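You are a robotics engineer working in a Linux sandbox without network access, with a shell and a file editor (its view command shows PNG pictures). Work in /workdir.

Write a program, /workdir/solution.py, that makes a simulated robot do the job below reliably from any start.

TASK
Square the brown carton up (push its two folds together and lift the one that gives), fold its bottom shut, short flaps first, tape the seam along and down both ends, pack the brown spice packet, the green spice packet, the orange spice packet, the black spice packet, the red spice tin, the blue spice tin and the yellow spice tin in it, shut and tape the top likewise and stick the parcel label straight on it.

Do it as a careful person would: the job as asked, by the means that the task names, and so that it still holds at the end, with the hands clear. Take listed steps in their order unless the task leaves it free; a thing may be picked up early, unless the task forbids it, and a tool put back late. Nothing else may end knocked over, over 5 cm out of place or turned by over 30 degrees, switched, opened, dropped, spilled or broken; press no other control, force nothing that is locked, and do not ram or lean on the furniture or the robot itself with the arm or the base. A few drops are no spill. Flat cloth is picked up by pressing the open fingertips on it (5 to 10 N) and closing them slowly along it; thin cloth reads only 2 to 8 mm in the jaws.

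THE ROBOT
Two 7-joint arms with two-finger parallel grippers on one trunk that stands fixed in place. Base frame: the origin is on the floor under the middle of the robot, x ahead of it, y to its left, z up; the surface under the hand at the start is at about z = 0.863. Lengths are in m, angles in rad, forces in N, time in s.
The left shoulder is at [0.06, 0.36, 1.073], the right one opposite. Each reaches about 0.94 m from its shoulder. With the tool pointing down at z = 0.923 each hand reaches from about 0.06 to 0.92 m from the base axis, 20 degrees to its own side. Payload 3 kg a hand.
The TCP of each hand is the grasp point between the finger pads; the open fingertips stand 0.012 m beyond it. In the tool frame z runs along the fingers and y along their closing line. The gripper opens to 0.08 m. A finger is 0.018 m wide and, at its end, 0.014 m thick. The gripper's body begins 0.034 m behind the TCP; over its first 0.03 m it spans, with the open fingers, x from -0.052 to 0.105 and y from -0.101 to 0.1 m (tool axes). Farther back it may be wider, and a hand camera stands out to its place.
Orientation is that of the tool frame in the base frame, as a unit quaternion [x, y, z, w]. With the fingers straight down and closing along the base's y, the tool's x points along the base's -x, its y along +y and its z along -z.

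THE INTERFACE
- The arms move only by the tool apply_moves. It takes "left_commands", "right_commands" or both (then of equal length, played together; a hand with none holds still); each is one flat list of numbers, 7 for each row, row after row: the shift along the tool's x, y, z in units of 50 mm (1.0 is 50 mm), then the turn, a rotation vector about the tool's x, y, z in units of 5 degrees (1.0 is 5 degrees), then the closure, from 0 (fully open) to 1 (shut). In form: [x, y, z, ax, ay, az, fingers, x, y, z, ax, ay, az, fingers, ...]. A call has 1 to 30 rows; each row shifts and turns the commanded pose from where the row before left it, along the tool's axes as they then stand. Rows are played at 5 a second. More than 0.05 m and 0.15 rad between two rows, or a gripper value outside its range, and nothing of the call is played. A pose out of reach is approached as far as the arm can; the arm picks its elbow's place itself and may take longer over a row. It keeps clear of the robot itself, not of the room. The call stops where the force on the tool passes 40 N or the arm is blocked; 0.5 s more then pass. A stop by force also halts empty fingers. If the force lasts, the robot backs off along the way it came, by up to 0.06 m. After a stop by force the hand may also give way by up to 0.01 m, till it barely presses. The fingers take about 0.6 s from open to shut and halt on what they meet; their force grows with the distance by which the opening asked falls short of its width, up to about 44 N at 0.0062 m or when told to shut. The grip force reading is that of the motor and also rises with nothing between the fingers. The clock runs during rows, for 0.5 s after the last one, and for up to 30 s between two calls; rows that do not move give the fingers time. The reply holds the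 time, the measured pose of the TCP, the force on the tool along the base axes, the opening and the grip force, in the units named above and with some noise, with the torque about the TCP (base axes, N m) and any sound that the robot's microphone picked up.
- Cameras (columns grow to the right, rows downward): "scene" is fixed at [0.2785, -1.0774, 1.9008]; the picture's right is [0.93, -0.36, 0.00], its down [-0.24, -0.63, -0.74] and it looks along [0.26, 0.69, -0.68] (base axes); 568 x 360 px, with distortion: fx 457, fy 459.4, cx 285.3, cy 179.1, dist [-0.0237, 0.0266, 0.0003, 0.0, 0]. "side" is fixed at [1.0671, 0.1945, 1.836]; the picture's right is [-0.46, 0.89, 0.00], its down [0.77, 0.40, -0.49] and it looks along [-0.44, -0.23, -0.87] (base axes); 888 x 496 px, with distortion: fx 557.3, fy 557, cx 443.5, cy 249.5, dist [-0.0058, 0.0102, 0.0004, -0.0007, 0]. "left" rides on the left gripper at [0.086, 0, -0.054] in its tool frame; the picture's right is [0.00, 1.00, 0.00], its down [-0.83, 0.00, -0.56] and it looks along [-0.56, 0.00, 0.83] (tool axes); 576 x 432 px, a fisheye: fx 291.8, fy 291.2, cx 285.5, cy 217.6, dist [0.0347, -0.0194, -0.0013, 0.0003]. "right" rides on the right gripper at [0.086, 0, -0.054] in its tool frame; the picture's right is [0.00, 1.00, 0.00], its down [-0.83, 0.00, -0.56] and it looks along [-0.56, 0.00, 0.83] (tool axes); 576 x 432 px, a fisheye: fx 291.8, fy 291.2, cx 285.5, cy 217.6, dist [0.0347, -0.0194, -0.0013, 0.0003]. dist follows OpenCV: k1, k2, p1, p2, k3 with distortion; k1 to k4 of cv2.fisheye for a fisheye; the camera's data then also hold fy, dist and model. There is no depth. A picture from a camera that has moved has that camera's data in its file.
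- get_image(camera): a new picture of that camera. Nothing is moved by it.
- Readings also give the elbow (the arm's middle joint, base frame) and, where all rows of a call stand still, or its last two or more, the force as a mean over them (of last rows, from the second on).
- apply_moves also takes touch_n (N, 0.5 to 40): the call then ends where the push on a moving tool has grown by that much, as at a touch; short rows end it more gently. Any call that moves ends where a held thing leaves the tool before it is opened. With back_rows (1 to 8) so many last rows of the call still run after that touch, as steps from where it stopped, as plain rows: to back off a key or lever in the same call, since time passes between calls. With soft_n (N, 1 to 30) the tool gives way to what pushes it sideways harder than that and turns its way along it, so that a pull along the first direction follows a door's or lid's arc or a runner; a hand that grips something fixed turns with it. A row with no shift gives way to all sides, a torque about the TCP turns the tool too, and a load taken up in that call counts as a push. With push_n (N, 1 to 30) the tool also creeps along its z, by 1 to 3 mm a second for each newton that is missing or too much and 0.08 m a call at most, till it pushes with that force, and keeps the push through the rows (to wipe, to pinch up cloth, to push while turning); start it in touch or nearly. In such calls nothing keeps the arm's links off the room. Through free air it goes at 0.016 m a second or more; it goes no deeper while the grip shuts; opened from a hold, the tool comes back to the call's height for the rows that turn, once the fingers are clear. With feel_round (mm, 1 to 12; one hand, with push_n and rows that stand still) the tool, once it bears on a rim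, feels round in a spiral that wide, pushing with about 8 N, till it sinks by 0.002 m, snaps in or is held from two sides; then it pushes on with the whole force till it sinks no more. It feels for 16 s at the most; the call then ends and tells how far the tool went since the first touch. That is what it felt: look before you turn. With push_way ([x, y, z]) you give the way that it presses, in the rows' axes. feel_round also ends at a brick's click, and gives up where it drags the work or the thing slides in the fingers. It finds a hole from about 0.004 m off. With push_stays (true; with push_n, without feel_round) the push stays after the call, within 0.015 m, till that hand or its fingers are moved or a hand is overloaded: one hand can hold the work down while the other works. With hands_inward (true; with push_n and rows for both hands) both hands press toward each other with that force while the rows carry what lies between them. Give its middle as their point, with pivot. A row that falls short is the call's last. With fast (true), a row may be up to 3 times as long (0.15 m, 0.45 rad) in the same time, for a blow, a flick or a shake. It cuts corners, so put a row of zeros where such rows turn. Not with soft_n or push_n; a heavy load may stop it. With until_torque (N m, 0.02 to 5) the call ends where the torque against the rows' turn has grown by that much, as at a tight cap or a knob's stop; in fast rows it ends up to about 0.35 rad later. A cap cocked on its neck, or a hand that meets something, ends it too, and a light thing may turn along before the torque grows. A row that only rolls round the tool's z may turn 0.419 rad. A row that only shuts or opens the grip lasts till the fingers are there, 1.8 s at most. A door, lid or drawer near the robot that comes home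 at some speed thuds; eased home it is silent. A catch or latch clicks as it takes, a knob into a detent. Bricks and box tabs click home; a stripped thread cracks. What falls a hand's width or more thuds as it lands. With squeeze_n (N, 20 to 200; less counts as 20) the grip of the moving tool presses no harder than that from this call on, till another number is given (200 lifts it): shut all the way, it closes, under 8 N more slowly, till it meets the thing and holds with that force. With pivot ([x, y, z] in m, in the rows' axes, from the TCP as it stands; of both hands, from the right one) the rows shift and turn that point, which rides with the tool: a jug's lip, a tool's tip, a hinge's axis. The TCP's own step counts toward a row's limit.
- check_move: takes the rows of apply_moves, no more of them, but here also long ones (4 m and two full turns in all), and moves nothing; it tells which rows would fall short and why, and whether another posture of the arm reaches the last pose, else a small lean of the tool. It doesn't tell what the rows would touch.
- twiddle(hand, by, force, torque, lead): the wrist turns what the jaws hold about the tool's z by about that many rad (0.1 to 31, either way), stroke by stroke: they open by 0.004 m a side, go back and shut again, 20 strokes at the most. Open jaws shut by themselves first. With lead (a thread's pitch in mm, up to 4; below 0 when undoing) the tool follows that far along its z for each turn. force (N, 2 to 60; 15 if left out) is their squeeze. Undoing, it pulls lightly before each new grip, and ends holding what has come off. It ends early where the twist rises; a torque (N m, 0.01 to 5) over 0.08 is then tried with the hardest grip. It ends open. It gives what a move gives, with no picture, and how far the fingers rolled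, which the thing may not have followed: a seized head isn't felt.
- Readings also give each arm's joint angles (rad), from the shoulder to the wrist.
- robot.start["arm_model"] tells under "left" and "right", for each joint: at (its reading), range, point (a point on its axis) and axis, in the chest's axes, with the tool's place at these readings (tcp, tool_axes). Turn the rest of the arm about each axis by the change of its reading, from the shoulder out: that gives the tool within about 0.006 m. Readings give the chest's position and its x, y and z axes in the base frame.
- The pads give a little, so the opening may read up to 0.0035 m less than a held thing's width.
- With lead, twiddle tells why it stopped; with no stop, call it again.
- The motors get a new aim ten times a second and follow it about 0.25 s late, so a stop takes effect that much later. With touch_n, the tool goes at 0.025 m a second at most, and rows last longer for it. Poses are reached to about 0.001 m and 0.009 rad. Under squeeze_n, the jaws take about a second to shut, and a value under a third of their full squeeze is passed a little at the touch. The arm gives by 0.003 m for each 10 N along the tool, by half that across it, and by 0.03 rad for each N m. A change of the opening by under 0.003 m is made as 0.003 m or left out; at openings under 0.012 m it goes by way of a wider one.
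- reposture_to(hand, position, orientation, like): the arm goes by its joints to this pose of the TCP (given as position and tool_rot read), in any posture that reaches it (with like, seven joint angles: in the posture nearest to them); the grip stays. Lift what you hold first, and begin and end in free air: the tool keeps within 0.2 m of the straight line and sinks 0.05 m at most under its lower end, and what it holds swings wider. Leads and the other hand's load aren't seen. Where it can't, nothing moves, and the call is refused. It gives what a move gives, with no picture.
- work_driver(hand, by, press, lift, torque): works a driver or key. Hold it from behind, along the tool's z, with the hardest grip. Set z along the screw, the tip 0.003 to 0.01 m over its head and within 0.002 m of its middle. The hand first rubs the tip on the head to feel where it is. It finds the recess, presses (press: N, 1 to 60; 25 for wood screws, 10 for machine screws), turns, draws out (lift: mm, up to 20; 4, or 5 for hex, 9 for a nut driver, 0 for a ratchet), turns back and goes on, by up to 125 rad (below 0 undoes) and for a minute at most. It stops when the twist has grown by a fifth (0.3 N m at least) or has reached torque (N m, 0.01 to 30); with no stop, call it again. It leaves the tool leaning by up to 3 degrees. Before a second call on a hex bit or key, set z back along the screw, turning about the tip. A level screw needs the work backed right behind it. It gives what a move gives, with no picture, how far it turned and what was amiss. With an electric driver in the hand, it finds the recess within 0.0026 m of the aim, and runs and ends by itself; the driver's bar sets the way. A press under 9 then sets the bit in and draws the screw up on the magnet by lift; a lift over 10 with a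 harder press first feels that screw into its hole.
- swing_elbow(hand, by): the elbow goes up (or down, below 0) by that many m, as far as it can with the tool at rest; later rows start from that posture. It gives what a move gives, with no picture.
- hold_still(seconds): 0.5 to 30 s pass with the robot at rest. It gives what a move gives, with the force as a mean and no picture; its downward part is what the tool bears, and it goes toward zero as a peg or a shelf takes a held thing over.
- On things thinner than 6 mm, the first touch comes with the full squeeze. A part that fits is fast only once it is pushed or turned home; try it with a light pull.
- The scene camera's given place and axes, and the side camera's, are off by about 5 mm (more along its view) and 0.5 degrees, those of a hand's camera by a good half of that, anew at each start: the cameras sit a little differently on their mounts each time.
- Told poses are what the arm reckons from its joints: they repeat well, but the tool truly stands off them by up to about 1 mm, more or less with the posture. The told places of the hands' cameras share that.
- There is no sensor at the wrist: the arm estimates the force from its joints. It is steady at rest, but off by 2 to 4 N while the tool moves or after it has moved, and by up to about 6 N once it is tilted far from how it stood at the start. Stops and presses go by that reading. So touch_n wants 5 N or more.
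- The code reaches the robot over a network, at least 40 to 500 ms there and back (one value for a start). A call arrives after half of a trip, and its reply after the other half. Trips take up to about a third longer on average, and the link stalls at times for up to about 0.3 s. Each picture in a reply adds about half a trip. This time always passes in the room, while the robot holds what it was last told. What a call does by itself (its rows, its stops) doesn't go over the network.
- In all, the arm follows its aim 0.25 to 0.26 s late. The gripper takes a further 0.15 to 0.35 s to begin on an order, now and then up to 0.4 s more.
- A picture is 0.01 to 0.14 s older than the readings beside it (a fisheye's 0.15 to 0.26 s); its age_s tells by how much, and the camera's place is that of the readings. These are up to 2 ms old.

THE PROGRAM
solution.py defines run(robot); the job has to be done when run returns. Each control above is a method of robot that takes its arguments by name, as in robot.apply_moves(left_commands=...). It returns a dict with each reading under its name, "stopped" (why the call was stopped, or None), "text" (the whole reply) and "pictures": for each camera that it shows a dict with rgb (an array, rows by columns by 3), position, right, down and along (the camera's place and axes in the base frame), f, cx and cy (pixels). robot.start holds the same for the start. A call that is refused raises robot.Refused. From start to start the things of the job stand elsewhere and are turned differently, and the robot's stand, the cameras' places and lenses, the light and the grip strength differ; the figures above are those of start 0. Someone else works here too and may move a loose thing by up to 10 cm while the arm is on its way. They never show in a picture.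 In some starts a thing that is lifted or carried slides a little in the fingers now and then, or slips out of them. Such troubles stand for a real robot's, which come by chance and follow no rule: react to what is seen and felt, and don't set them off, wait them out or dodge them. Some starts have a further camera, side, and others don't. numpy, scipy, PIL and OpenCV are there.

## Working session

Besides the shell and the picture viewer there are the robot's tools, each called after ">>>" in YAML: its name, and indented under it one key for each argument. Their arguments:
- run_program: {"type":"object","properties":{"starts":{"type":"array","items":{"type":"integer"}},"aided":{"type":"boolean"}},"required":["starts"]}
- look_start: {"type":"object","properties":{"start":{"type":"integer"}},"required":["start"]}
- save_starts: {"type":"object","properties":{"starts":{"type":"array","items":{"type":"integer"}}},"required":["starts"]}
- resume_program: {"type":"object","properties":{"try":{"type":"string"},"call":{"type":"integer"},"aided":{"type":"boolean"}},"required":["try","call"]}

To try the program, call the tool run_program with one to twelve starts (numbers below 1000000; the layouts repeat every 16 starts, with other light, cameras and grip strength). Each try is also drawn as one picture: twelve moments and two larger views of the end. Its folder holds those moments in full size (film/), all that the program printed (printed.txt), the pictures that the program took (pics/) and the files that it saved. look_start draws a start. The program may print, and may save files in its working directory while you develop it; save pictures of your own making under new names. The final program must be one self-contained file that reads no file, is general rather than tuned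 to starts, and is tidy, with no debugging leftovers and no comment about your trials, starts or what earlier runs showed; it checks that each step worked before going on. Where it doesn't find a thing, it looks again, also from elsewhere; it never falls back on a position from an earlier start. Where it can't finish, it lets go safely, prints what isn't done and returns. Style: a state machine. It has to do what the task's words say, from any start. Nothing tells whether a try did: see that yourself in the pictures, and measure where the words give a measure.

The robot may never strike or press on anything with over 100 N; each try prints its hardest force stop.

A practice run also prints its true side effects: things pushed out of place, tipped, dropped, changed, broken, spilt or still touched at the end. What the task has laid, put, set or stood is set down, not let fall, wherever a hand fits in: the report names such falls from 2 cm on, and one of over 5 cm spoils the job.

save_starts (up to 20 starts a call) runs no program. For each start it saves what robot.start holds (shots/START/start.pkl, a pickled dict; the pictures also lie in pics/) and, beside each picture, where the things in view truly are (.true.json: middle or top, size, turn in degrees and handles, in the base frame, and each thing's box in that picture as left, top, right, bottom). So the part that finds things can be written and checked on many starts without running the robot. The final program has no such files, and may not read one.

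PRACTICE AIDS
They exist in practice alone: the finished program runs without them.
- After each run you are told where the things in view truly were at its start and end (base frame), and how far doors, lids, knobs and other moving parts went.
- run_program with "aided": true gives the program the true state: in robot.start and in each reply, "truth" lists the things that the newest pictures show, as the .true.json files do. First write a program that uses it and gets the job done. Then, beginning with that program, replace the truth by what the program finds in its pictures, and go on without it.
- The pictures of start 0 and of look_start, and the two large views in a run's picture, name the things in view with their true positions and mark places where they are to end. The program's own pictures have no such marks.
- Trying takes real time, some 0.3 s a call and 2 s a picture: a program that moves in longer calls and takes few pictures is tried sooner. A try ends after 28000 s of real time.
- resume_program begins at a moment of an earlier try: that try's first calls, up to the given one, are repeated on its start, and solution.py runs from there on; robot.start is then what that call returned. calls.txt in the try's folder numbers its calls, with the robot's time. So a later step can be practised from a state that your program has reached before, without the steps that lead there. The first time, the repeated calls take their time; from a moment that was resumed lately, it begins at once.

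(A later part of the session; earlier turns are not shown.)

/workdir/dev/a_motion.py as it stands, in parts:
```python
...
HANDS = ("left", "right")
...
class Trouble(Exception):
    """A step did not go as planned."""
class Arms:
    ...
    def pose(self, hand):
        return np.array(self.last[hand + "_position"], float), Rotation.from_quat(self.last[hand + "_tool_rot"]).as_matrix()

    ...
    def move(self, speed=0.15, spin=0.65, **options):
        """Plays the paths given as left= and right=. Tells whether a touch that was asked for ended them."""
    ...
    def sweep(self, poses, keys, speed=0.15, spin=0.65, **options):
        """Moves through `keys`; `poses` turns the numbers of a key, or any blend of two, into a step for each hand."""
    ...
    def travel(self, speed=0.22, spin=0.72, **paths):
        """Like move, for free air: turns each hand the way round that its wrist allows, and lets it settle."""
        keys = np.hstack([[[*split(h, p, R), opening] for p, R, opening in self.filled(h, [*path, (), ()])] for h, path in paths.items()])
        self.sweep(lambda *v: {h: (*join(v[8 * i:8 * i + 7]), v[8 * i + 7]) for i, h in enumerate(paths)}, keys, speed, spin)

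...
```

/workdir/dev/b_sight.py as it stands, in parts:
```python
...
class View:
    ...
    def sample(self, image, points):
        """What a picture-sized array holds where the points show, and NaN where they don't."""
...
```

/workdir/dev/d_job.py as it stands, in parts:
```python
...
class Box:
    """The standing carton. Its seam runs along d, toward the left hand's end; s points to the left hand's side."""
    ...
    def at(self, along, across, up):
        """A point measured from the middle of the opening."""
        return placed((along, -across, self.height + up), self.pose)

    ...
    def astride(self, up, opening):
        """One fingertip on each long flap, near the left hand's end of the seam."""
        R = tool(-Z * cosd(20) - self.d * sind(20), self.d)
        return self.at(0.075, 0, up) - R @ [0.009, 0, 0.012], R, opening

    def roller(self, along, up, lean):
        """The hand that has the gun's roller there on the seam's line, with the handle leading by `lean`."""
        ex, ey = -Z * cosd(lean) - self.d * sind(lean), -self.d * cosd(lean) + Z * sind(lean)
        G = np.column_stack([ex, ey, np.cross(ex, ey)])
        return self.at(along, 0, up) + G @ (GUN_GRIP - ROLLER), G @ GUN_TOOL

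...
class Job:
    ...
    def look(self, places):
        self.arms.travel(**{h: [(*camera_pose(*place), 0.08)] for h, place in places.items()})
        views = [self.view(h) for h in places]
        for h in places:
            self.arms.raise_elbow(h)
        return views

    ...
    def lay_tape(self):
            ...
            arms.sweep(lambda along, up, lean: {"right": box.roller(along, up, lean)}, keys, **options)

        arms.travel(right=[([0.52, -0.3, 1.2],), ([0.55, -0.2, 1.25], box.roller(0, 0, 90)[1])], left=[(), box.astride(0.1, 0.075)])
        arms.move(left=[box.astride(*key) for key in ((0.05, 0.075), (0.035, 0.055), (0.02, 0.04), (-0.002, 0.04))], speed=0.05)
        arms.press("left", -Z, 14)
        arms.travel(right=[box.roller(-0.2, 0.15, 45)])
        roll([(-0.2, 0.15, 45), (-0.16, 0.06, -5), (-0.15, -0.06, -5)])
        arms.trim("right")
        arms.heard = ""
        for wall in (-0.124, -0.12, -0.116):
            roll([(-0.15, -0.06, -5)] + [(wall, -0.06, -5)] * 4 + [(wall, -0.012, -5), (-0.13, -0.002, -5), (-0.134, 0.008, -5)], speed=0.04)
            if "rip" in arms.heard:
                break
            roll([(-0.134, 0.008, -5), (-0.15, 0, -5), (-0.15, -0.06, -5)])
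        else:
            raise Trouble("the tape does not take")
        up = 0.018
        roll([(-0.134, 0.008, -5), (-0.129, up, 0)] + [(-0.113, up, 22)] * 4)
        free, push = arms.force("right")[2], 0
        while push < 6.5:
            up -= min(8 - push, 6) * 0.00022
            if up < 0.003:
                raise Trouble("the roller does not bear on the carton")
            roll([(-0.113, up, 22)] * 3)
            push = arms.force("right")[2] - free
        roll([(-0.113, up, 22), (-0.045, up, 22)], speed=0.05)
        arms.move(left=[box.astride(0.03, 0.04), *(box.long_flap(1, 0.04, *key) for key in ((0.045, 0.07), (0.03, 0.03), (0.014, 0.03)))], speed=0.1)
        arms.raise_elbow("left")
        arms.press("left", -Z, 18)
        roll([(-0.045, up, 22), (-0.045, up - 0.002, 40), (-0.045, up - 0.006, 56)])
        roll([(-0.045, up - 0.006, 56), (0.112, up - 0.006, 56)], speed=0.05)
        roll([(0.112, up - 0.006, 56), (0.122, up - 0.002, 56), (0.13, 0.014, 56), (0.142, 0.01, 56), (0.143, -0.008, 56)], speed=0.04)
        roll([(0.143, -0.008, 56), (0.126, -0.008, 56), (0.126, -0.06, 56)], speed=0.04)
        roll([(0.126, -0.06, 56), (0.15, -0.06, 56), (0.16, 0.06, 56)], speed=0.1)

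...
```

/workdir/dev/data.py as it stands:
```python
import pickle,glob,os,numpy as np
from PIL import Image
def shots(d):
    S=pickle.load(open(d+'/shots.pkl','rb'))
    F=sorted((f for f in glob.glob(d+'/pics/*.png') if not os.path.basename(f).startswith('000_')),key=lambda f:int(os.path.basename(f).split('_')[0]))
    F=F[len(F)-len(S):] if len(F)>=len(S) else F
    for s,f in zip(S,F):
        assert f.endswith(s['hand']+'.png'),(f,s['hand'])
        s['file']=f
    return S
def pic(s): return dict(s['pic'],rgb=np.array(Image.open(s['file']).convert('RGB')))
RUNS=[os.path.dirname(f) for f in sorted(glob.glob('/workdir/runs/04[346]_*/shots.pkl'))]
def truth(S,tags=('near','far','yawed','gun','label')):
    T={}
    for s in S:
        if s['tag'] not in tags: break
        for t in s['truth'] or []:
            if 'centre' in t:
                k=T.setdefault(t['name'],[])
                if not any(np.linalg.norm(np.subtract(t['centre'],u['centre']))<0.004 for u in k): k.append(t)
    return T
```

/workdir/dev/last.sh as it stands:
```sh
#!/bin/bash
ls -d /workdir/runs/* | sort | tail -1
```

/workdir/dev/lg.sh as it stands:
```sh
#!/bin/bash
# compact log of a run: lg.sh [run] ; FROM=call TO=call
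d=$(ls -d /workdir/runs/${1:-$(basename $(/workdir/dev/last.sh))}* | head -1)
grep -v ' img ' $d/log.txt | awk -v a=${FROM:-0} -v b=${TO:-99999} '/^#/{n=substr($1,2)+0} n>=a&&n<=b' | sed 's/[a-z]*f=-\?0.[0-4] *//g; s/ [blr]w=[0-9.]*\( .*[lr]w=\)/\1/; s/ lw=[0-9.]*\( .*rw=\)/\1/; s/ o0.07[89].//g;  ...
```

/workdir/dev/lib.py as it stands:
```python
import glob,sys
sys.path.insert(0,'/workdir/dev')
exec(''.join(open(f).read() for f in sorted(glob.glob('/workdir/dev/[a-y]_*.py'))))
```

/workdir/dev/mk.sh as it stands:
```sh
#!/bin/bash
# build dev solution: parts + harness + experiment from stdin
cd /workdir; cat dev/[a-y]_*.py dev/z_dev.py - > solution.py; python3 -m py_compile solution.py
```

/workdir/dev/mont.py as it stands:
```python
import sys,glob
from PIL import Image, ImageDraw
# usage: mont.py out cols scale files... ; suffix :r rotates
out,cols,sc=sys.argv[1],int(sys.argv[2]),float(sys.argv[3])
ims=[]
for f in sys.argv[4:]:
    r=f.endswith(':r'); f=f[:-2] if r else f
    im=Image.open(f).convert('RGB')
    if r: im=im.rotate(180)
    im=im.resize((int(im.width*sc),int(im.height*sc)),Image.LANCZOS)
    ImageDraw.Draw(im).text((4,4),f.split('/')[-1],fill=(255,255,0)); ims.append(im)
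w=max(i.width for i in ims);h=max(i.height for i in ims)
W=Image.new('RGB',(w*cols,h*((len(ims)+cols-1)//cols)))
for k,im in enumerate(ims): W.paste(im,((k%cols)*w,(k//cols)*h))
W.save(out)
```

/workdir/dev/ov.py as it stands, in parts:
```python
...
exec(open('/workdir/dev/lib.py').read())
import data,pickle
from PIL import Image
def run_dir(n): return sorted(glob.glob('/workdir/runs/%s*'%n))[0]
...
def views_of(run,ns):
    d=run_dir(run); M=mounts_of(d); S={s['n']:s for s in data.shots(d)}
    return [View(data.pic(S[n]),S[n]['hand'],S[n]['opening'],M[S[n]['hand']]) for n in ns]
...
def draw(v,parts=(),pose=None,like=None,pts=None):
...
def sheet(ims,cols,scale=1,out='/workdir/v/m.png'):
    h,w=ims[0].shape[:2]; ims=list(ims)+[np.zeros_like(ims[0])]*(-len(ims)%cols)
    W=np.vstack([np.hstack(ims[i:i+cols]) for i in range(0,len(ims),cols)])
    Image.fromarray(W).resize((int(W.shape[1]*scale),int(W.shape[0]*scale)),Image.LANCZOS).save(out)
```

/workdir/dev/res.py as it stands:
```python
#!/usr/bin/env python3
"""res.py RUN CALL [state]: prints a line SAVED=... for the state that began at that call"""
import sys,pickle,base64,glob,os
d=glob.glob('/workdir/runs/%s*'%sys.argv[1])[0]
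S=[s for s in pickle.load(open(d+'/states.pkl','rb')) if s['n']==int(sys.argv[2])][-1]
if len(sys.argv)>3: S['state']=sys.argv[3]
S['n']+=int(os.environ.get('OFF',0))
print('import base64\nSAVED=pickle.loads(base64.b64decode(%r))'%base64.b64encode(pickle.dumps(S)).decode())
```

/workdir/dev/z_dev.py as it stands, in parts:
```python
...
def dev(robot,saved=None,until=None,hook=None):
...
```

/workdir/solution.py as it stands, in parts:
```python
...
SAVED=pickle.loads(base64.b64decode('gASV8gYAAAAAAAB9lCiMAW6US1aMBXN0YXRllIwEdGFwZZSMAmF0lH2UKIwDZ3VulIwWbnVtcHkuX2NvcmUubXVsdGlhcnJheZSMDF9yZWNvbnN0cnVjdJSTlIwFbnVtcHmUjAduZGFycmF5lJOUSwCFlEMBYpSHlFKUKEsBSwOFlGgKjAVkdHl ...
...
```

```bash
cd /workdir && cat runs/059*/log.txt | sed 's/ C(.*//' | cut -c1-200 | tail -n 24
```

```text
#92 img right
#93  t262 R(0.6045,-0.4386,0.9485) F(0.1,1.0,-1.1) o0.0502
#94  t263 R(0.6044,-0.4387,0.9473) F(-1.1,0.7,-0.5) o0.0502
#95  t267 R(0.6042,-0.4386,0.8868) F(0.5,0.8,0.0) o0.0502
#96  t270 R(0.6235,-0.4360,0.8876) F(-2.6,0.3,-0.3) o0.0281
#97  t272 R(0.6234,-0.4360,0.8877) F(-1.7,0.2,-0.5) o0.0221
#98  t276 R(0.6230,-0.4366,1.1370) F(0.4,-0.3,-4.7) o0.0221
#99  t281 L(0.4695,0.0307,1.1626) F(0.0,0.8,1.4) o0.0756 R(0.5499,-0.2007,1.2495) F(-0.8,-2.0,-5.1) o0.0221
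#100  t284 L(0.4689,0.0300,1.0661) F(1.0,0.0,9.4) o0.0389
#101  t287 L(0.4689,0.0299,1.0660) F(0.3,-0.2,13.7) o0.0389
#102  t290 R(0.6413,0.0012,1.3426) F(-1.9,-2.2,-5.1) o0.0221
#103  t293 R(0.7335,-0.0167,1.1310) F(-1.3,-1.6,-4.0) o0.0221
#104  t295 R(0.7324,-0.0153,1.1300) F(-1.0,-1.6,-3.9) o0.0221
free ro -0.1499 -0.0851 F 0.0 -3.8 Tq 0.00 o 0.0221  (0.0295,0.0170,0.0028)
in -0.135 ro -0.1364 -0.0859 F 3.6 -3.2 Tq -0.36 o 0.0221  (0.0294,0.0174,0.0031)
   up ro -0.1365 -0.0672 F 2.2 -5.3 Tq -0.27 o 0.0221  (0.0290,0.0170,0.0024)
in -0.131 ro -0.1344 -0.0672 F 4.8 -4.8 Tq -0.55 o 0.0221  (0.0295,0.0176,0.0026)
   up ro -0.1340 -0.0495 F 2.3 -4.2 Tq -0.55 o 0.0221  (0.0291,0.0177,0.0019)
in -0.127 ro -0.1318 -0.0493 F 4.6 -3.1 Tq -0.72 o 0.0224  (0.0296,0.0178,0.0018)
   up ro -0.1311 -0.0317 F 4.5 -5.3 Tq -0.70 o 0.0224 heard: rip (0.0292,0.0185,0.0023)
in -0.123 ro -0.1286 -0.0318 F 4.9 -3.9 Tq -0.88 o 0.0228  (0.0293,0.0185,0.0030)
   up ro -0.1281 -0.0135 F 4.5 -5.4 Tq -0.80 o 0.0228  (0.0296,0.0188,0.0022)
out ro -0.1497 -0.0125 F -0.5 -3.8 Tq 0.12 o 0.0221  (0.0302,0.0173,0.0027)
== end @116
```

```bash
cd /workdir && sed -n 10,40p runs/021_start12/log.txt | sed 's/ C(.*lw=[0-9.]*//' | cut -c1-120; python3 dev/mont.py v/m.png 2 1 $(ls runs/059*/pics/*right.png | tail -2 | sed 's/$/:r/')
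```

```text
#7 hold_still t223 L(0.4436,0.0429,1.0658) F(-2.9,-0.6,13.7) o0.0339 R(0.6911,-0.0436,1.1790) F(1.6,-3.1,-5.1) o0.0220  
   tq [0.08, -0.19, 0.35] [('red tape gun', [0.698, -0.049, 1.124], 161.0, 90)]
#8  t224 R(0.6885,-0.0431,1.1795) F(2.2,-3.4,-4.5) o0.0220  
#9 hold_still t225 L(0.4436,0.0429,1.0658) F(-3.2,-0.5,13.8) o0.0339 R(0.6885,-0.0430,1.1792) F(2.3,-3.6,-4.6) o0.0220  
   tq [-0.11, -0.37, 0.01] [('red tape gun', [0.696, -0.048, 1.124], 161.0, 90)]
#10  t226 R(0.6866,-0.0429,1.1790) F(6.1,-3.6,-6.0) o0.0220  
#11 hold_still t227 L(0.4435,0.0429,1.0658) F(-3.6,-0.4,13.7) o0.0339 R(0.6866,-0.0429,1.1790) F(5.9,-3.7,-6.0) o0.0220 
   tq [-0.11, -1.06, 0.26] [('red tape gun', [0.694, -0.048, 1.124], 160.0, 90)]
#12 img scene
#13  t228 R(0.6870,-0.0426,1.1933) F(5.6,-5.7,-7.5) o0.0220  heard: rip
#14 hold_still t229 L(0.4435,0.0429,1.0658) F(-3.4,-0.4,13.7) o0.0339 R(0.6869,-0.0425,1.1934) F(5.5,-5.6,-7.5) o0.0220 
   tq [-0.19, -1.02, 0.21] [('red tape gun', [0.695, -0.048, 1.138], 161.0, 90)]
#15  t230 R(0.6862,-0.0428,1.2133) F(5.2,-5.3,-7.0) o0.0220  heard: rip
#16 hold_still t231 L(0.4435,0.0429,1.0658) F(-3.4,-0.3,13.8) o0.0339 R(0.6862,-0.0427,1.2133) F(5.3,-5.4,-6.9) o0.0220 
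   tq [-0.2, -1.06, 0.18] [('red tape gun', [0.694, -0.048, 1.158], 161.0, 90)]
#17  t233 R(0.6858,-0.0430,1.2335) F(4.9,-5.3,-7.8) o0.0220  heard: rip
#18 hold_still t234 L(0.4435,0.0429,1.0658) F(-3.5,-0.4,13.7) o0.0339 R(0.6857,-0.0430,1.2336) F(4.7,-5.3,-7.6) o0.0220 
   tq [-0.19, -1.0, 0.05] [('red tape gun', [0.694, -0.048, 1.178], 161.0, 90)]
#19 img scene
#20  t235 R(0.6795,-0.0399,1.2486) F(4.6,-3.4,-2.7) o0.0220  heard: rip
#21 hold_still t236 L(0.4435,0.0429,1.0658) F(-3.1,-0.3,13.7) o0.0339 R(0.6794,-0.0398,1.2487) F(4.5,-3.5,-2.5) o0.0220 
   tq [-0.04, -0.57, 0.1] [('red tape gun', [0.687, -0.045, 1.193], 159.0, 90)]
#22  t238 R(0.6544,-0.0304,1.2483) F(3.0,-1.9,2.5) o0.0220  heard: rip
#23 hold_still t239 L(0.4435,0.0429,1.0658) F(-2.6,-0.7,13.4) o0.0339 R(0.6541,-0.0303,1.2483) F(3.1,-1.9,3.0) o0.0220  
   tq [0.09, 0.08, 0.24] [('red tape gun', [0.66, -0.034, 1.193], 159.0, 90)]
#24  t240 R(0.6167,-0.0169,1.2482) F(2.9,-3.8,3.1) o0.0220  heard: rip
#25 hold_still t241 L(0.4435,0.0429,1.0658) F(-2.5,-0.6,13.4) o0.0339 R(0.6166,-0.0168,1.2483) F(2.9,-3.6,3.0) o0.0220  
   tq [0.22, 0.17, 0.39] [('red tape gun', [0.622, -0.021, 1.193], 159.0, 90)]
#26  t243 R(0.5787,-0.0037,1.2483) F(2.7,-4.5,3.3) o0.0220  heard: rip
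#27 hold_still t244 L(0.4435,0.0429,1.0658) F(-2.6,-0.7,13.2) o0.0339 R(0.5786,-0.0037,1.2483) F(2.7,-4.6,3.2) o0.0220  
   tq [0.2, 0.25, 0.15] [('red tape gun', [0.584, -0.008, 1.193], 159.0, 90)]
```

View /workdir/v/m.png

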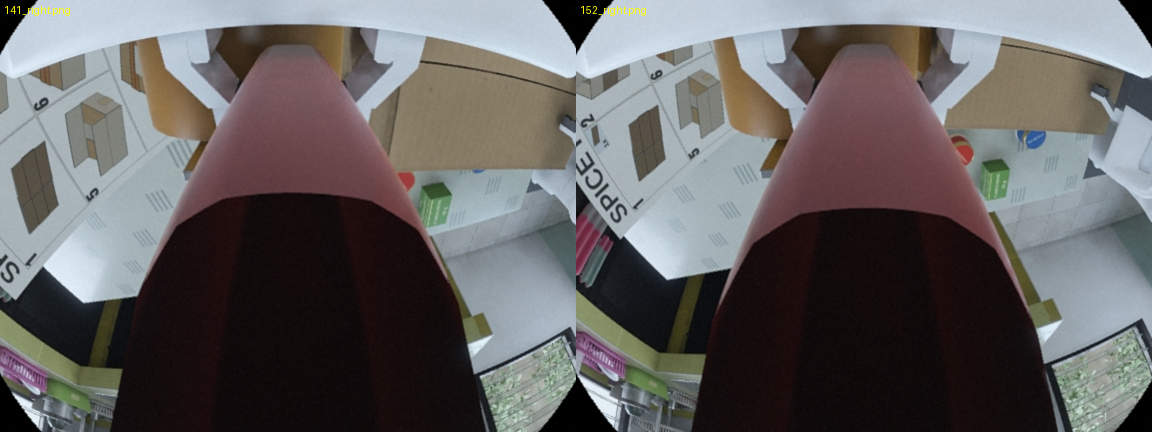

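```bash
cd /workdir && tail -n 2 runs/059*/calls.txt; (OFF=30 dev/res.py 054 86; cat <<'E'
def run(robot):
    def hook(j,r):
        def tape():
            arms=j.arms; box=j.box=Box((0.5375,0.018,170),0.187); arms.aim={h:arms.pose(h) for h in HANDS}; arms.told_opening={'left':0.04,'right':0}
            def roll(keys, **o): arms.sweep(lambda a,u,l:{"right":box.roller(a,u,l)},keys,**o)
            roll([(-0.15,-0.013,-5),(-0.17,0.1,10),(-0.2,0.15,45)],speed=0.1)
            arms.travel(right=[([0.55, -0.2, 1.25], box.roller(0, 0, 90)[1])])
            arms.move(left=[box.astride(0.1,0.075)],speed=0.08)
            j.look({'left':((0.78,0.1,1.2),170,35)})
            raise Halt
        j.tape=tape
    dev(robot,SAVED,hook=hook)
E
) | dev/mk.sh
```

```text
115 314.7 s apply_moves
116 315.1 s get_image
```

>>> resume_program:
  try: "059_start18"
  call: 116

```text
start 18: the program ran to its end; ended at 334 s after 7 calls; force stops 0; side effects: parcel gun is still touched; picture: runs/060_start18/film.png
truly, at the start (base frame, m): brown carton middle [0.689, -0.019, 0.865], turned -90.0 degrees; spice packet middle [0.726, 0.163, 0.882], turned -81.0 degrees; brown carton inside top [0.644, -0.019, 0.951], turned -90.0 degrees; spice packet middle [0.905, 0.153, 0.882], turned -33.0 degrees; spice packet middle [0.818, 0.232, 0.882], turned -5.0 degrees; spice packet middle [0.631, 0.359, 0.882], turned -154.0 degrees; spice tin middle [0.589, 0.224, 0.882], turned 125.0 degrees; spice tin middle [0.443, 0.213, 0.882], turned -155.0 degrees; spice tin middle [0.667, 0.278, 0.882], turned -15.0 degrees; parcel label middle [0.746, -0.591, 0.938], turned -89.0 degrees; brown carton back bottom flap middle [0.596, -0.19, 0.875], turned to 0.0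 degrees (shut 90.0, open 0.0); brown carton right bottom flap middle [0.601, -0.225, 0.868], turned to -0.0 degrees (shut 90.0, open 0.0); brown carton front bottom flap middle [0.595, -0.02, 0.865], turned to 0.0 degrees (shut 90.0, open 0.0); brown carton left bottom flap middle [0.598, 0.015, 0.872], turned to 0.0 degrees (shut 90.0, open 0.0); brown carton back wall middle [0.69, -0.189, 0.875], turned to 178.0 degrees (shut 90.0, open 0.0); brown carton left wall middle [0.688, 0.016, 0.872], turned to 2.0 degrees (shut 90.0, open 0.0)
truly, at the end (base frame, m): brown carton middle [0.522, -0.068, 0.999], turned -10.0 degrees; spice packet middle [0.726, 0.163, 0.882], turned -81.0 degrees; brown carton inside top [0.537, 0.017, 1.044], turned -10.0 degrees; spice packet middle [0.51, 0.307, 0.882], turned -90.0 degrees; spice packet middle [0.818, 0.232, 0.882], turned -5.0 degrees; spice packet middle [0.631, 0.359, 0.882], turned -154.0 degrees; spice tin middle [0.589, 0.224, 0.882], turned 125.0 degrees; spice tin middle [0.443, 0.213, 0.882], turned -155.0 degrees; spice tin middle [0.667, 0.278, 0.882], turned -15.0 degrees; parcel label middle [0.746, -0.591, 0.938], turned -89.0 degrees; red tape gun middle [0.58, -0.208, 1.268], turned -8.0 degrees; brown carton back bottom flap middle [0.548, 0.069, 1.076], turned to 52.9 degrees (shut 90.0, open 0.0); brown carton right bottom flap middle [0.615, 0.004, 1.048], turned to 88.1 degrees (shut 90.0, open 0.0); brown carton right wall middle [0.658, -0.003, 0.999], turned to 89.2 degrees (shut 90.0, open 0.0); brown carton back wall middle [0.553, 0.103, 0.999], turned to 90.8 degrees (shut 90.0, open 0.0); brown carton front bottom flap middle [0.528, -0.034, 1.076], turned to 53.1 degrees (shut 90.0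, open 0.0)
truly, parts that move: brown carton back bottom flap turns from 90 (shut) to 0 (open) degrees: 0 at the start, 0 to 90.3 on the way, 52.9 at the end; brown carton right bottom flap turns from 90 (shut) to 0 (open) degrees: -0 at the start, -0 to 88.1 on the way, 88.1 at the end; brown carton front bottom flap turns from 90 (shut) to 0 (open) degrees: 0 at the start, 0 to 90.3 on the way, 53.1 at the end; brown carton left bottom flap turns from 90 (shut) to 0 (open) degrees: 0 at the start, 0 to 90 on the way, 88.1 at the end; brown carton back wall turns from 90 (shut) to 0 (open) degrees: 178 at the start, 90.8 to 178 on the way, 90.8 at the end; brown carton left wall turns from 90 (shut) to 0 (open) degrees: 2 at the start, 2 to 89.2 on the way, 89.2 at the end; brown carton right wall turns from 90 (shut) to 0 (open) degrees: 89.2 at the start, 89.2 to 89.2 on the way, 89.2 at the end
```

```bash
cd /workdir && cat runs/060*/log.txt | cut -c1-160; cat > /tmp/e.py <<'E'
exec(open('/workdir/dev/ov.py').read())
def wall(run,n=None,pose=(0.5375,0.018,170),h=0.187,k=-1):
    d=run_dir(run); n=n or [s['n'] for s in data.shots(d) if s['hand']=='left'][-1]
    v,=views_of(run,[n]); b=Box(pose,h); v.hidden[:]=False
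    P=np.array([[b.at(k*0.1235,a,u) for a in np.arange(-0.1,0.1,0.0005)] for u in np.arange(0.02,-0.12,-0.0005)])
    im=np.dstack([np.nan_to_num(v.sample(np.float32(v.picture['rgb'][...,c]),P)) for c in range(3)]).astype(np.uint8).copy()
    for u in np.arange(0,0.11,0.02): cv2.line(im,(0,int((u+0.02)/0.0005)),(30,int((u+0.02)/0.0005)),(0,0,0)); cv2.putText(im,'%d'%round(u*1000),(32,int((u+0.02)/0.0005)+4),0,0.4,(0,0,0))
    return im
sheet([wall('058'),wall('060')],2)
E
python3 /tmp/e.py
```

```text
#117 hold_still t317 L(0.4690,0.0301,1.0661) F(-2.3,1.2,14.0) o0.0393 R(0.7321,-0.0147,1.2025) F(-2.1,-2.9,-3.7) o0.0221   
#118  t320 R(0.6396,0.0044,1.3416) F(-0.7,-2.8,-3.0) o0.0221   heard: snap
#119  t323 R(0.5496,-0.1996,1.2510) F(-1.5,-2.9,-3.6) o0.0221   
#120  t326 L(0.4676,0.0311,1.1579) F(1.4,0.4,-0.2) o0.0752   
#121  t332 L(0.6840,0.1181,1.1635) F(-0.3,-1.7,2.3) o0.0782   
#122 img left 
#123 swing_elbow t334 L(0.6834,0.1167,1.1637) F(-1.1,-1.2,3.3) o0.0782   left hand out of reach, approached as far as the arm can: row 1
== end @123Traceback (most recent call last):
  File "/tmp/e.py", line 9, in <module>
    sheet([wall('058'),wall('060')],2)
           ~~~~^^^^^^^
  File "/tmp/e.py", line 4, in wall
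    v,=views_of(run,[n]); b=Box(pose,h); v.hidden[:]=False
       ~~~~~~~~^^^^^^^^^
  File "<string>", line 8, in views_of
  File "<string>", line 6, in mounts_of
FileNotFoundError: [Errno 2] No such file or directory: '/workdir/runs/058_start18/states.pkl'
```

View /workdir/v/m.png

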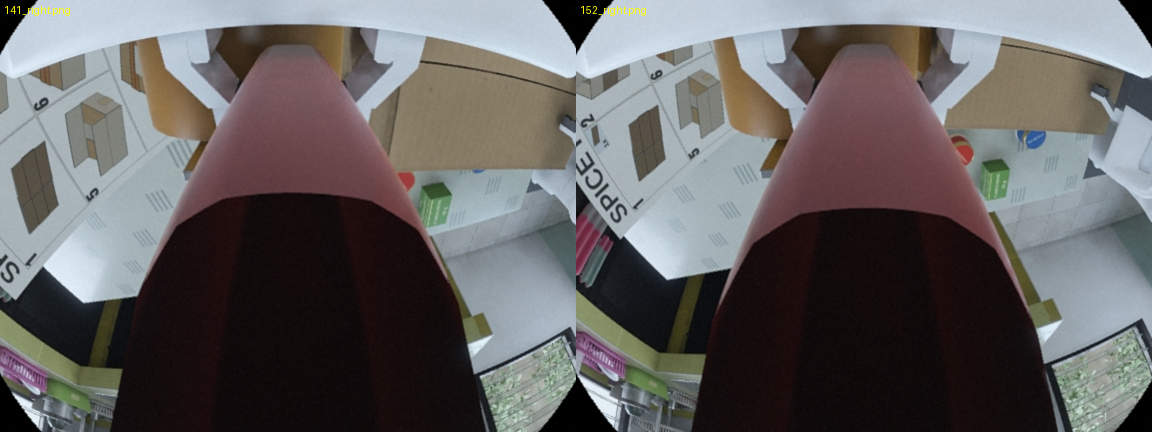

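```bash
cd /workdir && sed -i "s#def mounts_of(d): .*#def mounts_of(d): return pickle.load(open((d if os.path.exists(d+'/states.pkl') else run_dir('054'))+'/states.pkl','rb'))[-1]['job']['mounts']#; s/^import data,pickle/import data,pickle,os/" dev/ov.py && cat >> dev/ov.py <<'E'
def wall(run,n=None,pose=(0.5375,0.018,170),h=0.187,k=-1,hand='left'):
    d=run_dir(run); n=n or [s['n'] for s in data.shots(d) if s['hand']==hand][-1]
    v,=views_of(run,[n]); b=Box(pose,h); v.hidden[:]=False
    P=b.at(k*0.1235,0,0)+np.arange(-0.1,0.1,0.0005)[None,:,None]*b.s+np.arange(0.02,-0.12,-0.0005)[:,None,None]*Z
    im=np.dstack([np.nan_to_num(v.sample(np.float32(v.picture['rgb'][...,c]),P)) for c in range(3)]).astype(np.uint8).copy()
    for u in np.arange(0,0.11,0.02): cv2.line(im,(0,int((u+0.02)/0.0005)),(30,int((u+0.02)/0.0005)),(0,0,0)); cv2.putText(im,'%d'%round(u*1000),(32,int((u+0.02)/0.0005)+4),0,0.4,(0,0,0))
    return im
E
python3 -c "
exec(open('/workdir/dev/ov.py').read())
sheet([wall('058'),wall('060')],2)"
```

```text
(no output)
```

View /workdir/v/m.png

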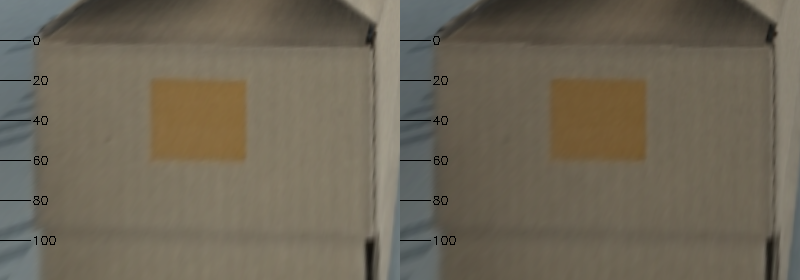

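```bash
cd /workdir && python3 - <<'E'
p='dev/d_job.py'; s=open(p).read()
a=s.index('        arms.heard = ""'); b=s.index('        up = 0.018')
s=s[:a]+'''        arms.heard, firm = "", np.interp(arms.last["right_grip_force"], [22, 34], [0, 0.006])
        for wall in -0.12 - firm + np.array([0, 0.004, 0.008]):
            dabs = [(along, up, -5) for up in np.linspace(-0.058, -0.006, 6) for along in (-0.128, wall, wall)]
            roll([(-0.15, -0.06, -5), *dabs, (-0.127, 0.008, -5)], speed=0.05)
            if "rip" in arms.heard:
                break
            roll([(-0.127, 0.008, -5), (-0.15, 0.005, -5), (-0.15, -0.06, -5)])
        else:
            raise Trouble("the tape does not take")
'''+s[b:]
s=s.replace("roll([(-0.134, 0.008, -5), (-0.129, up, 0)]","roll([(-0.127, 0.008, -5), (-0.127, up, 0)]")
s=s.replace('''        roll([(0.143, -0.008, 56), (0.126, -0.008, 56), (0.126, -0.06, 56)], speed=0.04)
        roll([(0.126, -0.06, 56), (0.15, -0.06, 56), (0.16, 0.06, 56)], speed=0.1)''','''        wall = 0.125 + firm / 3
        roll([(0.143, -0.008, 56), (wall, -0.006, 56), (wall, -0.006, 56), (wall, -0.06, 56)], speed=0.04)
        roll([(wall, -0.06, 56), (0.15, -0.06, 56), (0.16, 0.06, 56)], speed=0.1)''')
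open(p,'w').write(s)
E
(dev/res.py 054 86; cat <<'E'
def run(robot):
    def hook(j,r):
        fb=j.return_gun
        def return_gun():
            fb()
            j.look({'left':((0.78,0.1,1.2),170,35),'right':((0.3,-0.05,1.25),10,30)})
        j.return_gun=return_gun
    dev(robot,SAVED,hook=hook,until='present')
E
) | dev/mk.sh
```

```text
(no output)
```

>>> resume_program:
  try: "054_start18"
  call: 86
  aided: true

```text
start 18: the program ran to its end; ended at 371 s after 46 calls; force stops 0; side effects: none; picture: runs/061_start18/film.png
truly, at the start (base frame, m): brown carton middle [0.689, -0.019, 0.865], turned -90.0 degrees; spice packet middle [0.726, 0.163, 0.882], turned -81.0 degrees; brown carton inside top [0.644, -0.019, 0.951], turned -90.0 degrees; spice packet middle [0.905, 0.153, 0.882], turned -33.0 degrees; spice packet middle [0.818, 0.232, 0.882], turned -5.0 degrees; spice packet middle [0.631, 0.359, 0.882], turned -154.0 degrees; spice tin middle [0.589, 0.224, 0.882], turned 125.0 degrees; spice tin middle [0.443, 0.213, 0.882], turned -155.0 degrees; spice tin middle [0.667, 0.278, 0.882], turned -15.0 degrees; parcel label middle [0.746, -0.591, 0.938], turned -89.0 degrees; brown carton back bottom flap middle [0.596, -0.19, 0.875], turned to 0.0 degrees (shut 90.0, open 0.0); brown carton right bottom flap middle [0.601, -0.225, 0.868], turned to -0.0 degrees (shut 90.0, open 0.0); brown carton front bottom flap middle [0.595, -0.02, 0.865], turned to 0.0 degrees (shut 90.0, open 0.0); brown carton left bottom flap middle [0.598, 0.015, 0.872], turned to 0.0 degrees (shut 90.0, open 0.0); brown carton back wall middle [0.69, -0.189, 0.875], turned to 178.0 degrees (shut 90.0, open 0.0); brown carton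 left wall middle [0.688, 0.016, 0.872], turned to 2.0 degrees (shut 90.0, open 0.0)
truly, at the end (base frame, m): brown carton middle [0.523, -0.067, 0.999], turned -10.0 degrees; spice packet middle [0.726, 0.163, 0.882], turned -81.0 degrees; brown carton inside top [0.538, 0.018, 1.044], turned -10.0 degrees; spice packet middle [0.51, 0.307, 0.882], turned -90.0 degrees; spice packet middle [0.818, 0.232, 0.882], turned -5.0 degrees; spice packet middle [0.631, 0.359, 0.882], turned -154.0 degrees; spice tin middle [0.589, 0.224, 0.882], turned 125.0 degrees; spice tin middle [0.443, 0.213, 0.882], turned -155.0 degrees; spice tin middle [0.667, 0.278, 0.882], turned -15.0 degrees; parcel label middle [0.746, -0.591, 0.938], turned -89.0 degrees; brown carton back bottom flap middle [0.547, 0.061, 1.05], turned to 90.3 degrees (shut 90.0, open 0.0); brown carton front bottom flap middle [0.53, -0.025, 1.05], turned to 90.3 degrees (shut 90.0, open 0.0); brown carton left bottom flap middle [0.461, 0.031, 1.046], turned to 90.0 degrees (shut 90.0, open 0.0); brown carton back wall middle [0.555, 0.104, 0.999], turned to 90.9 degrees (shut 90.0, open 0.0); brown carton right bottom flap middle [0.617, 0.006, 1.046], turned to 90.0 degrees (shut 90.0, open 0.0); brown carton left wall middle [0.419, 0.039, 0.999], turned to 89.1 degrees (shut 90.0, open 0.0)
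truly, parts that move: brown carton back bottom flap turns from 90 (shut) to 0 (open) degrees: 0 at the start, 0 to 90.3 on the way, 90.3 at the end; brown carton right bottom flap turns from 90 (shut) to 0 (open) degrees: -0 at the start, -0 to 90 on the way, 90 at the end; brown carton front bottom flap turns from 90 (shut) to 0 (open) degrees: 0 at the start, 0 to 90.3 on the way, 90.3 at the end; brown carton left bottom flap turns from 90 (shut) to 0 (open) degrees: 0 at the start, 0 to 90 on the way, 90 at the end; brown carton back wall turns from 90 (shut) to 0 (open) degrees: 178 at the start, 90.9 to 178 on the way, 90.9 at the end; brown carton left wall turns from 90 (shut) to 0 (open) degrees: 2 at the start, 2 to 89.1 on the way, 89.1 at the end; brown carton right wall turns from 90 (shut) to 0 (open) degrees: 89 at the start, 89 to 89.1 on the way, 89.1 at the end; brown carton back top flap turns from 90 (shut) to 0 (open) degrees: 2.2 at the start, 2.2 to 2.2 on the way, 2.2 at the end
tape: the tape does not hold the flaps
```

```bash
cd /workdir && FROM=104 W=220 dev/lg.sh
```

```text
#104  t294 R(0.7324,-0.0148,1.1554) F(-1.0,-1.3,-3.7) o0.0221 C(0.523,-0.068,0.999) y-10 t90 bbf=90.3 fbf=90.3 lbf=90.0 lw=89.1 rbf=90.0  
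#105  t301 R(0.7093,-0.0111,1.2238) F(0.9,-2.3,-3.8) o0.0228 C(0.523,-0.068,0.999) y-10 t90 bbf=90.3 fbf=90.3 lbf=90.0 lw=89.1 rbf=90.0  heard: rip, rip
#106  t304 R(0.6166,0.0065,1.2372) F(0.2,-2.3,1.7) o0.0221 C(0.523,-0.068,0.999) y-10 t90 bbf=90.3 fbf=90.3 lbf=90.0 lw=89.1 rbf=90.0  heard: rip
#107  t305 R(0.6161,0.0068,1.2370) F(-0.4,-2.7,4.7) o0.0221 C(0.523,-0.068,0.999) y-10 t90 bbf=90.3 fbf=90.3 lbf=90.0 lw=89.1 rbf=90.0  
#108  t307 R(0.6166,0.0069,1.2370) F(-1.2,-2.6,6.8) o0.0221 C(0.523,-0.068,0.999) y-10 t90 bbf=90.3 fbf=90.3 lbf=90.0 lw=89.1 rbf=90.0  
#109  t308 R(0.6166,0.0069,1.2369) F(-1.4,-2.6,6.6) o0.0221 C(0.523,-0.068,0.999) y-10 t90 bbf=90.3 fbf=90.3 lbf=90.0 lw=89.1 rbf=90.0  
#110  t310 R(0.6162,0.0068,1.2369) F(-1.7,-1.9,8.8) o0.0221 C(0.523,-0.068,0.999) y-10 t90 bbf=90.3 fbf=90.3 lbf=90.0 lw=89.1 rbf=90.0  
#111  t313 R(0.5506,0.0186,1.2358) F(1.2,-2.5,6.3) o0.0221 C(0.523,-0.068,0.999) y-10 t90 bbf=90.3 fbf=90.3 lbf=90.0 lw=89.1 rbf=90.0  heard: rip
#112  t317 L(0.5198,0.0827,1.0668) F(-2.6,-0.4,9.2) C(0.523,-0.068,0.999) y-10 t90 bbf=90.3 fbf=90.3 lbf=90.0 lw=89.1 rbf=90.0  
#113  t320 L(0.5199,0.0827,1.0667) F(-4.1,0.0,16.9) C(0.523,-0.068,0.999) y-10 t90 bbf=90.3 fbf=90.3 lbf=90.0 lw=89.1 rbf=90.0  
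#114  t322 R(0.4637,0.0361,1.1801) F(-1.1,-2.0,4.0) o0.0224 C(0.523,-0.068,0.999) y-10 t90 bbf=90.3 fbf=90.3 lbf=90.0 lw=89.1 rbf=90.0  
#115  t327 R(0.3090,0.0655,1.1783) F(-0.3,-4.4,2.1) o0.0228 C(0.523,-0.068,0.999) y-10 t90 bbf=90.3 fbf=90.3 lbf=90.0 lw=89.1 rbf=90.0  heard: rip, rip, rip
#116  t330 R(0.2791,0.0713,1.1609) F(-1.1,-2.4,-4.2) o0.0221 C(0.523,-0.068,0.999) y-10 t90 bbf=90.3 fbf=90.3 lbf=90.0 lw=89.1 rbf=90.0  heard: rip
#117  t333 R(0.2961,0.0690,1.1093) F(-3.6,-2.6,-2.5) o0.0238 C(0.523,-0.068,0.999) y-10 t90 bbf=90.3 fbf=90.3 lbf=90.0 lw=89.1 rbf=90.0  heard: rip
#118  t336 R(0.2626,0.0748,1.2288) F(-2.5,-1.9,-4.4) o0.0238 C(0.523,-0.067,0.999) y-10 t90 bbf=90.3 fbf=90.3 lbf=90.0 lw=89.1 rbf=90.0  
#119  t338 L(0.5432,0.2026,1.1693) F(0.1,-2.6,2.2) C(0.523,-0.067,0.999) y-10 t90 bbf=90.3 fbf=90.3 lbf=90.0 lw=89.1 rbf=90.0  
#120  t345 R(0.5762,-0.3970,1.0946) F(-0.7,-0.1,-2.6) o0.0221 C(0.523,-0.067,0.999) y-10 t90 bbf=90.3 fbf=90.3 lbf=90.0 lw=89.1 rbf=90.0  heard: snap
#121  t348 R(0.6192,-0.4351,0.9457) F(0.6,-1.4,-3.8) o0.0221 C(0.523,-0.067,0.999) y-10 t90 bbf=90.3 bw=90.9 fbf=90.3 lbf=90.0 rbf=90.0  
#122  t350 R(0.6196,-0.4368,0.9475) F(-0.5,0.3,-4.7) o0.0221 C(0.523,-0.067,0.999) y-10 t90 bbf=90.3 bw=90.9 fbf=90.3 lbf=90.0 rbf=90.0  
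#123  t353 R(0.6194,-0.4365,0.8898) F(-0.3,-0.4,-0.9) o0.0221 C(0.523,-0.067,0.999) y-10 t90 bbf=90.3 bw=90.9 fbf=90.3 lbf=90.0 rbf=90.0  
#124  t357 R(0.6180,-0.4367,1.1878) F(-0.8,-0.6,-1.0) o0.0399 C(0.523,-0.067,0.999) y-10 t90 bbf=90.3 btf=2.2 fbf=90.3 lbf=90.0 lw=89.1 rbf=90.0  
#125  t361 L(0.6847,0.1181,1.1628) F(-0.3,-1.3,4.9) R(0.3928,-0.0339,1.2113) F(0.2,-1.1,-1.4) C(0.523,-0.067,0.999) y-10 t90 bbf=90.3 fbf=90.3 lbf=90.0 rbf=90.0 rw=89.1  
#128 swing_elbow t364 L(0.6846,0.1180,1.1628) F(-0.2,-1.3,4.7) C(0.523,-0.067,0.999) y-10 t90 bbf=90.3 fbf=90.3 lbf=90.0 rbf=90.0 rw=89.1  left hand out of reach, approached as far as the arm can: row 1
#129  t369 L(0.5305,0.2123,1.3047) F(0.5,0.8,1.9) R(0.5298,-0.2106,1.3115) F(-1.2,1.0,-0.4) C(0.523,-0.067,0.999) y-10 t90 bbf=90.3 fbf=90.3 lbf=90.0 lw=89.1 rbf=90.0  
-- carton (0.539,0.017,169.586) key 75 err(1,-1,-0.4)
!! tape: the tape does not hold the flaps
== end @132
```

```bash
cd /workdir; python3 -c "
exec(open('/workdir/dev/ov.py').read())
S=data.shots(run_dir('061')); print([(s['n'],s['hand']) for s in S])
V=views_of('061',[s['n'] for s in S[-4:]])
sheet([draw(v) for v in V],2)"
```

```text
[(89, 'left'), (90, 'right'), (92, 'right'), (126, 'left'), (127, 'right'), (130, 'left'), (131, 'right'), (132, 'scene')]Traceback (most recent call last):
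  File "<string>", line 4, in <module>
    V=views_of('061',[s['n'] for s in S[-4:]])
  File "<string>", line 9, in views_of
KeyError: 'scene'
```

View /workdir/v/m.png

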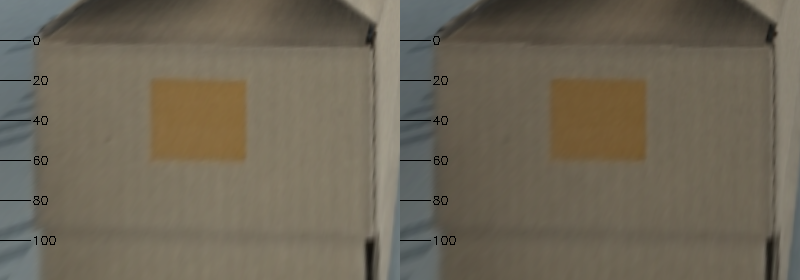

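```bash
cd /workdir && python3 -c "
exec(open('/workdir/dev/ov.py').read())
V=views_of('061',[126,127,130,131])
sheet([draw(v) for v in V],2)"
```

```text
(no output)
```

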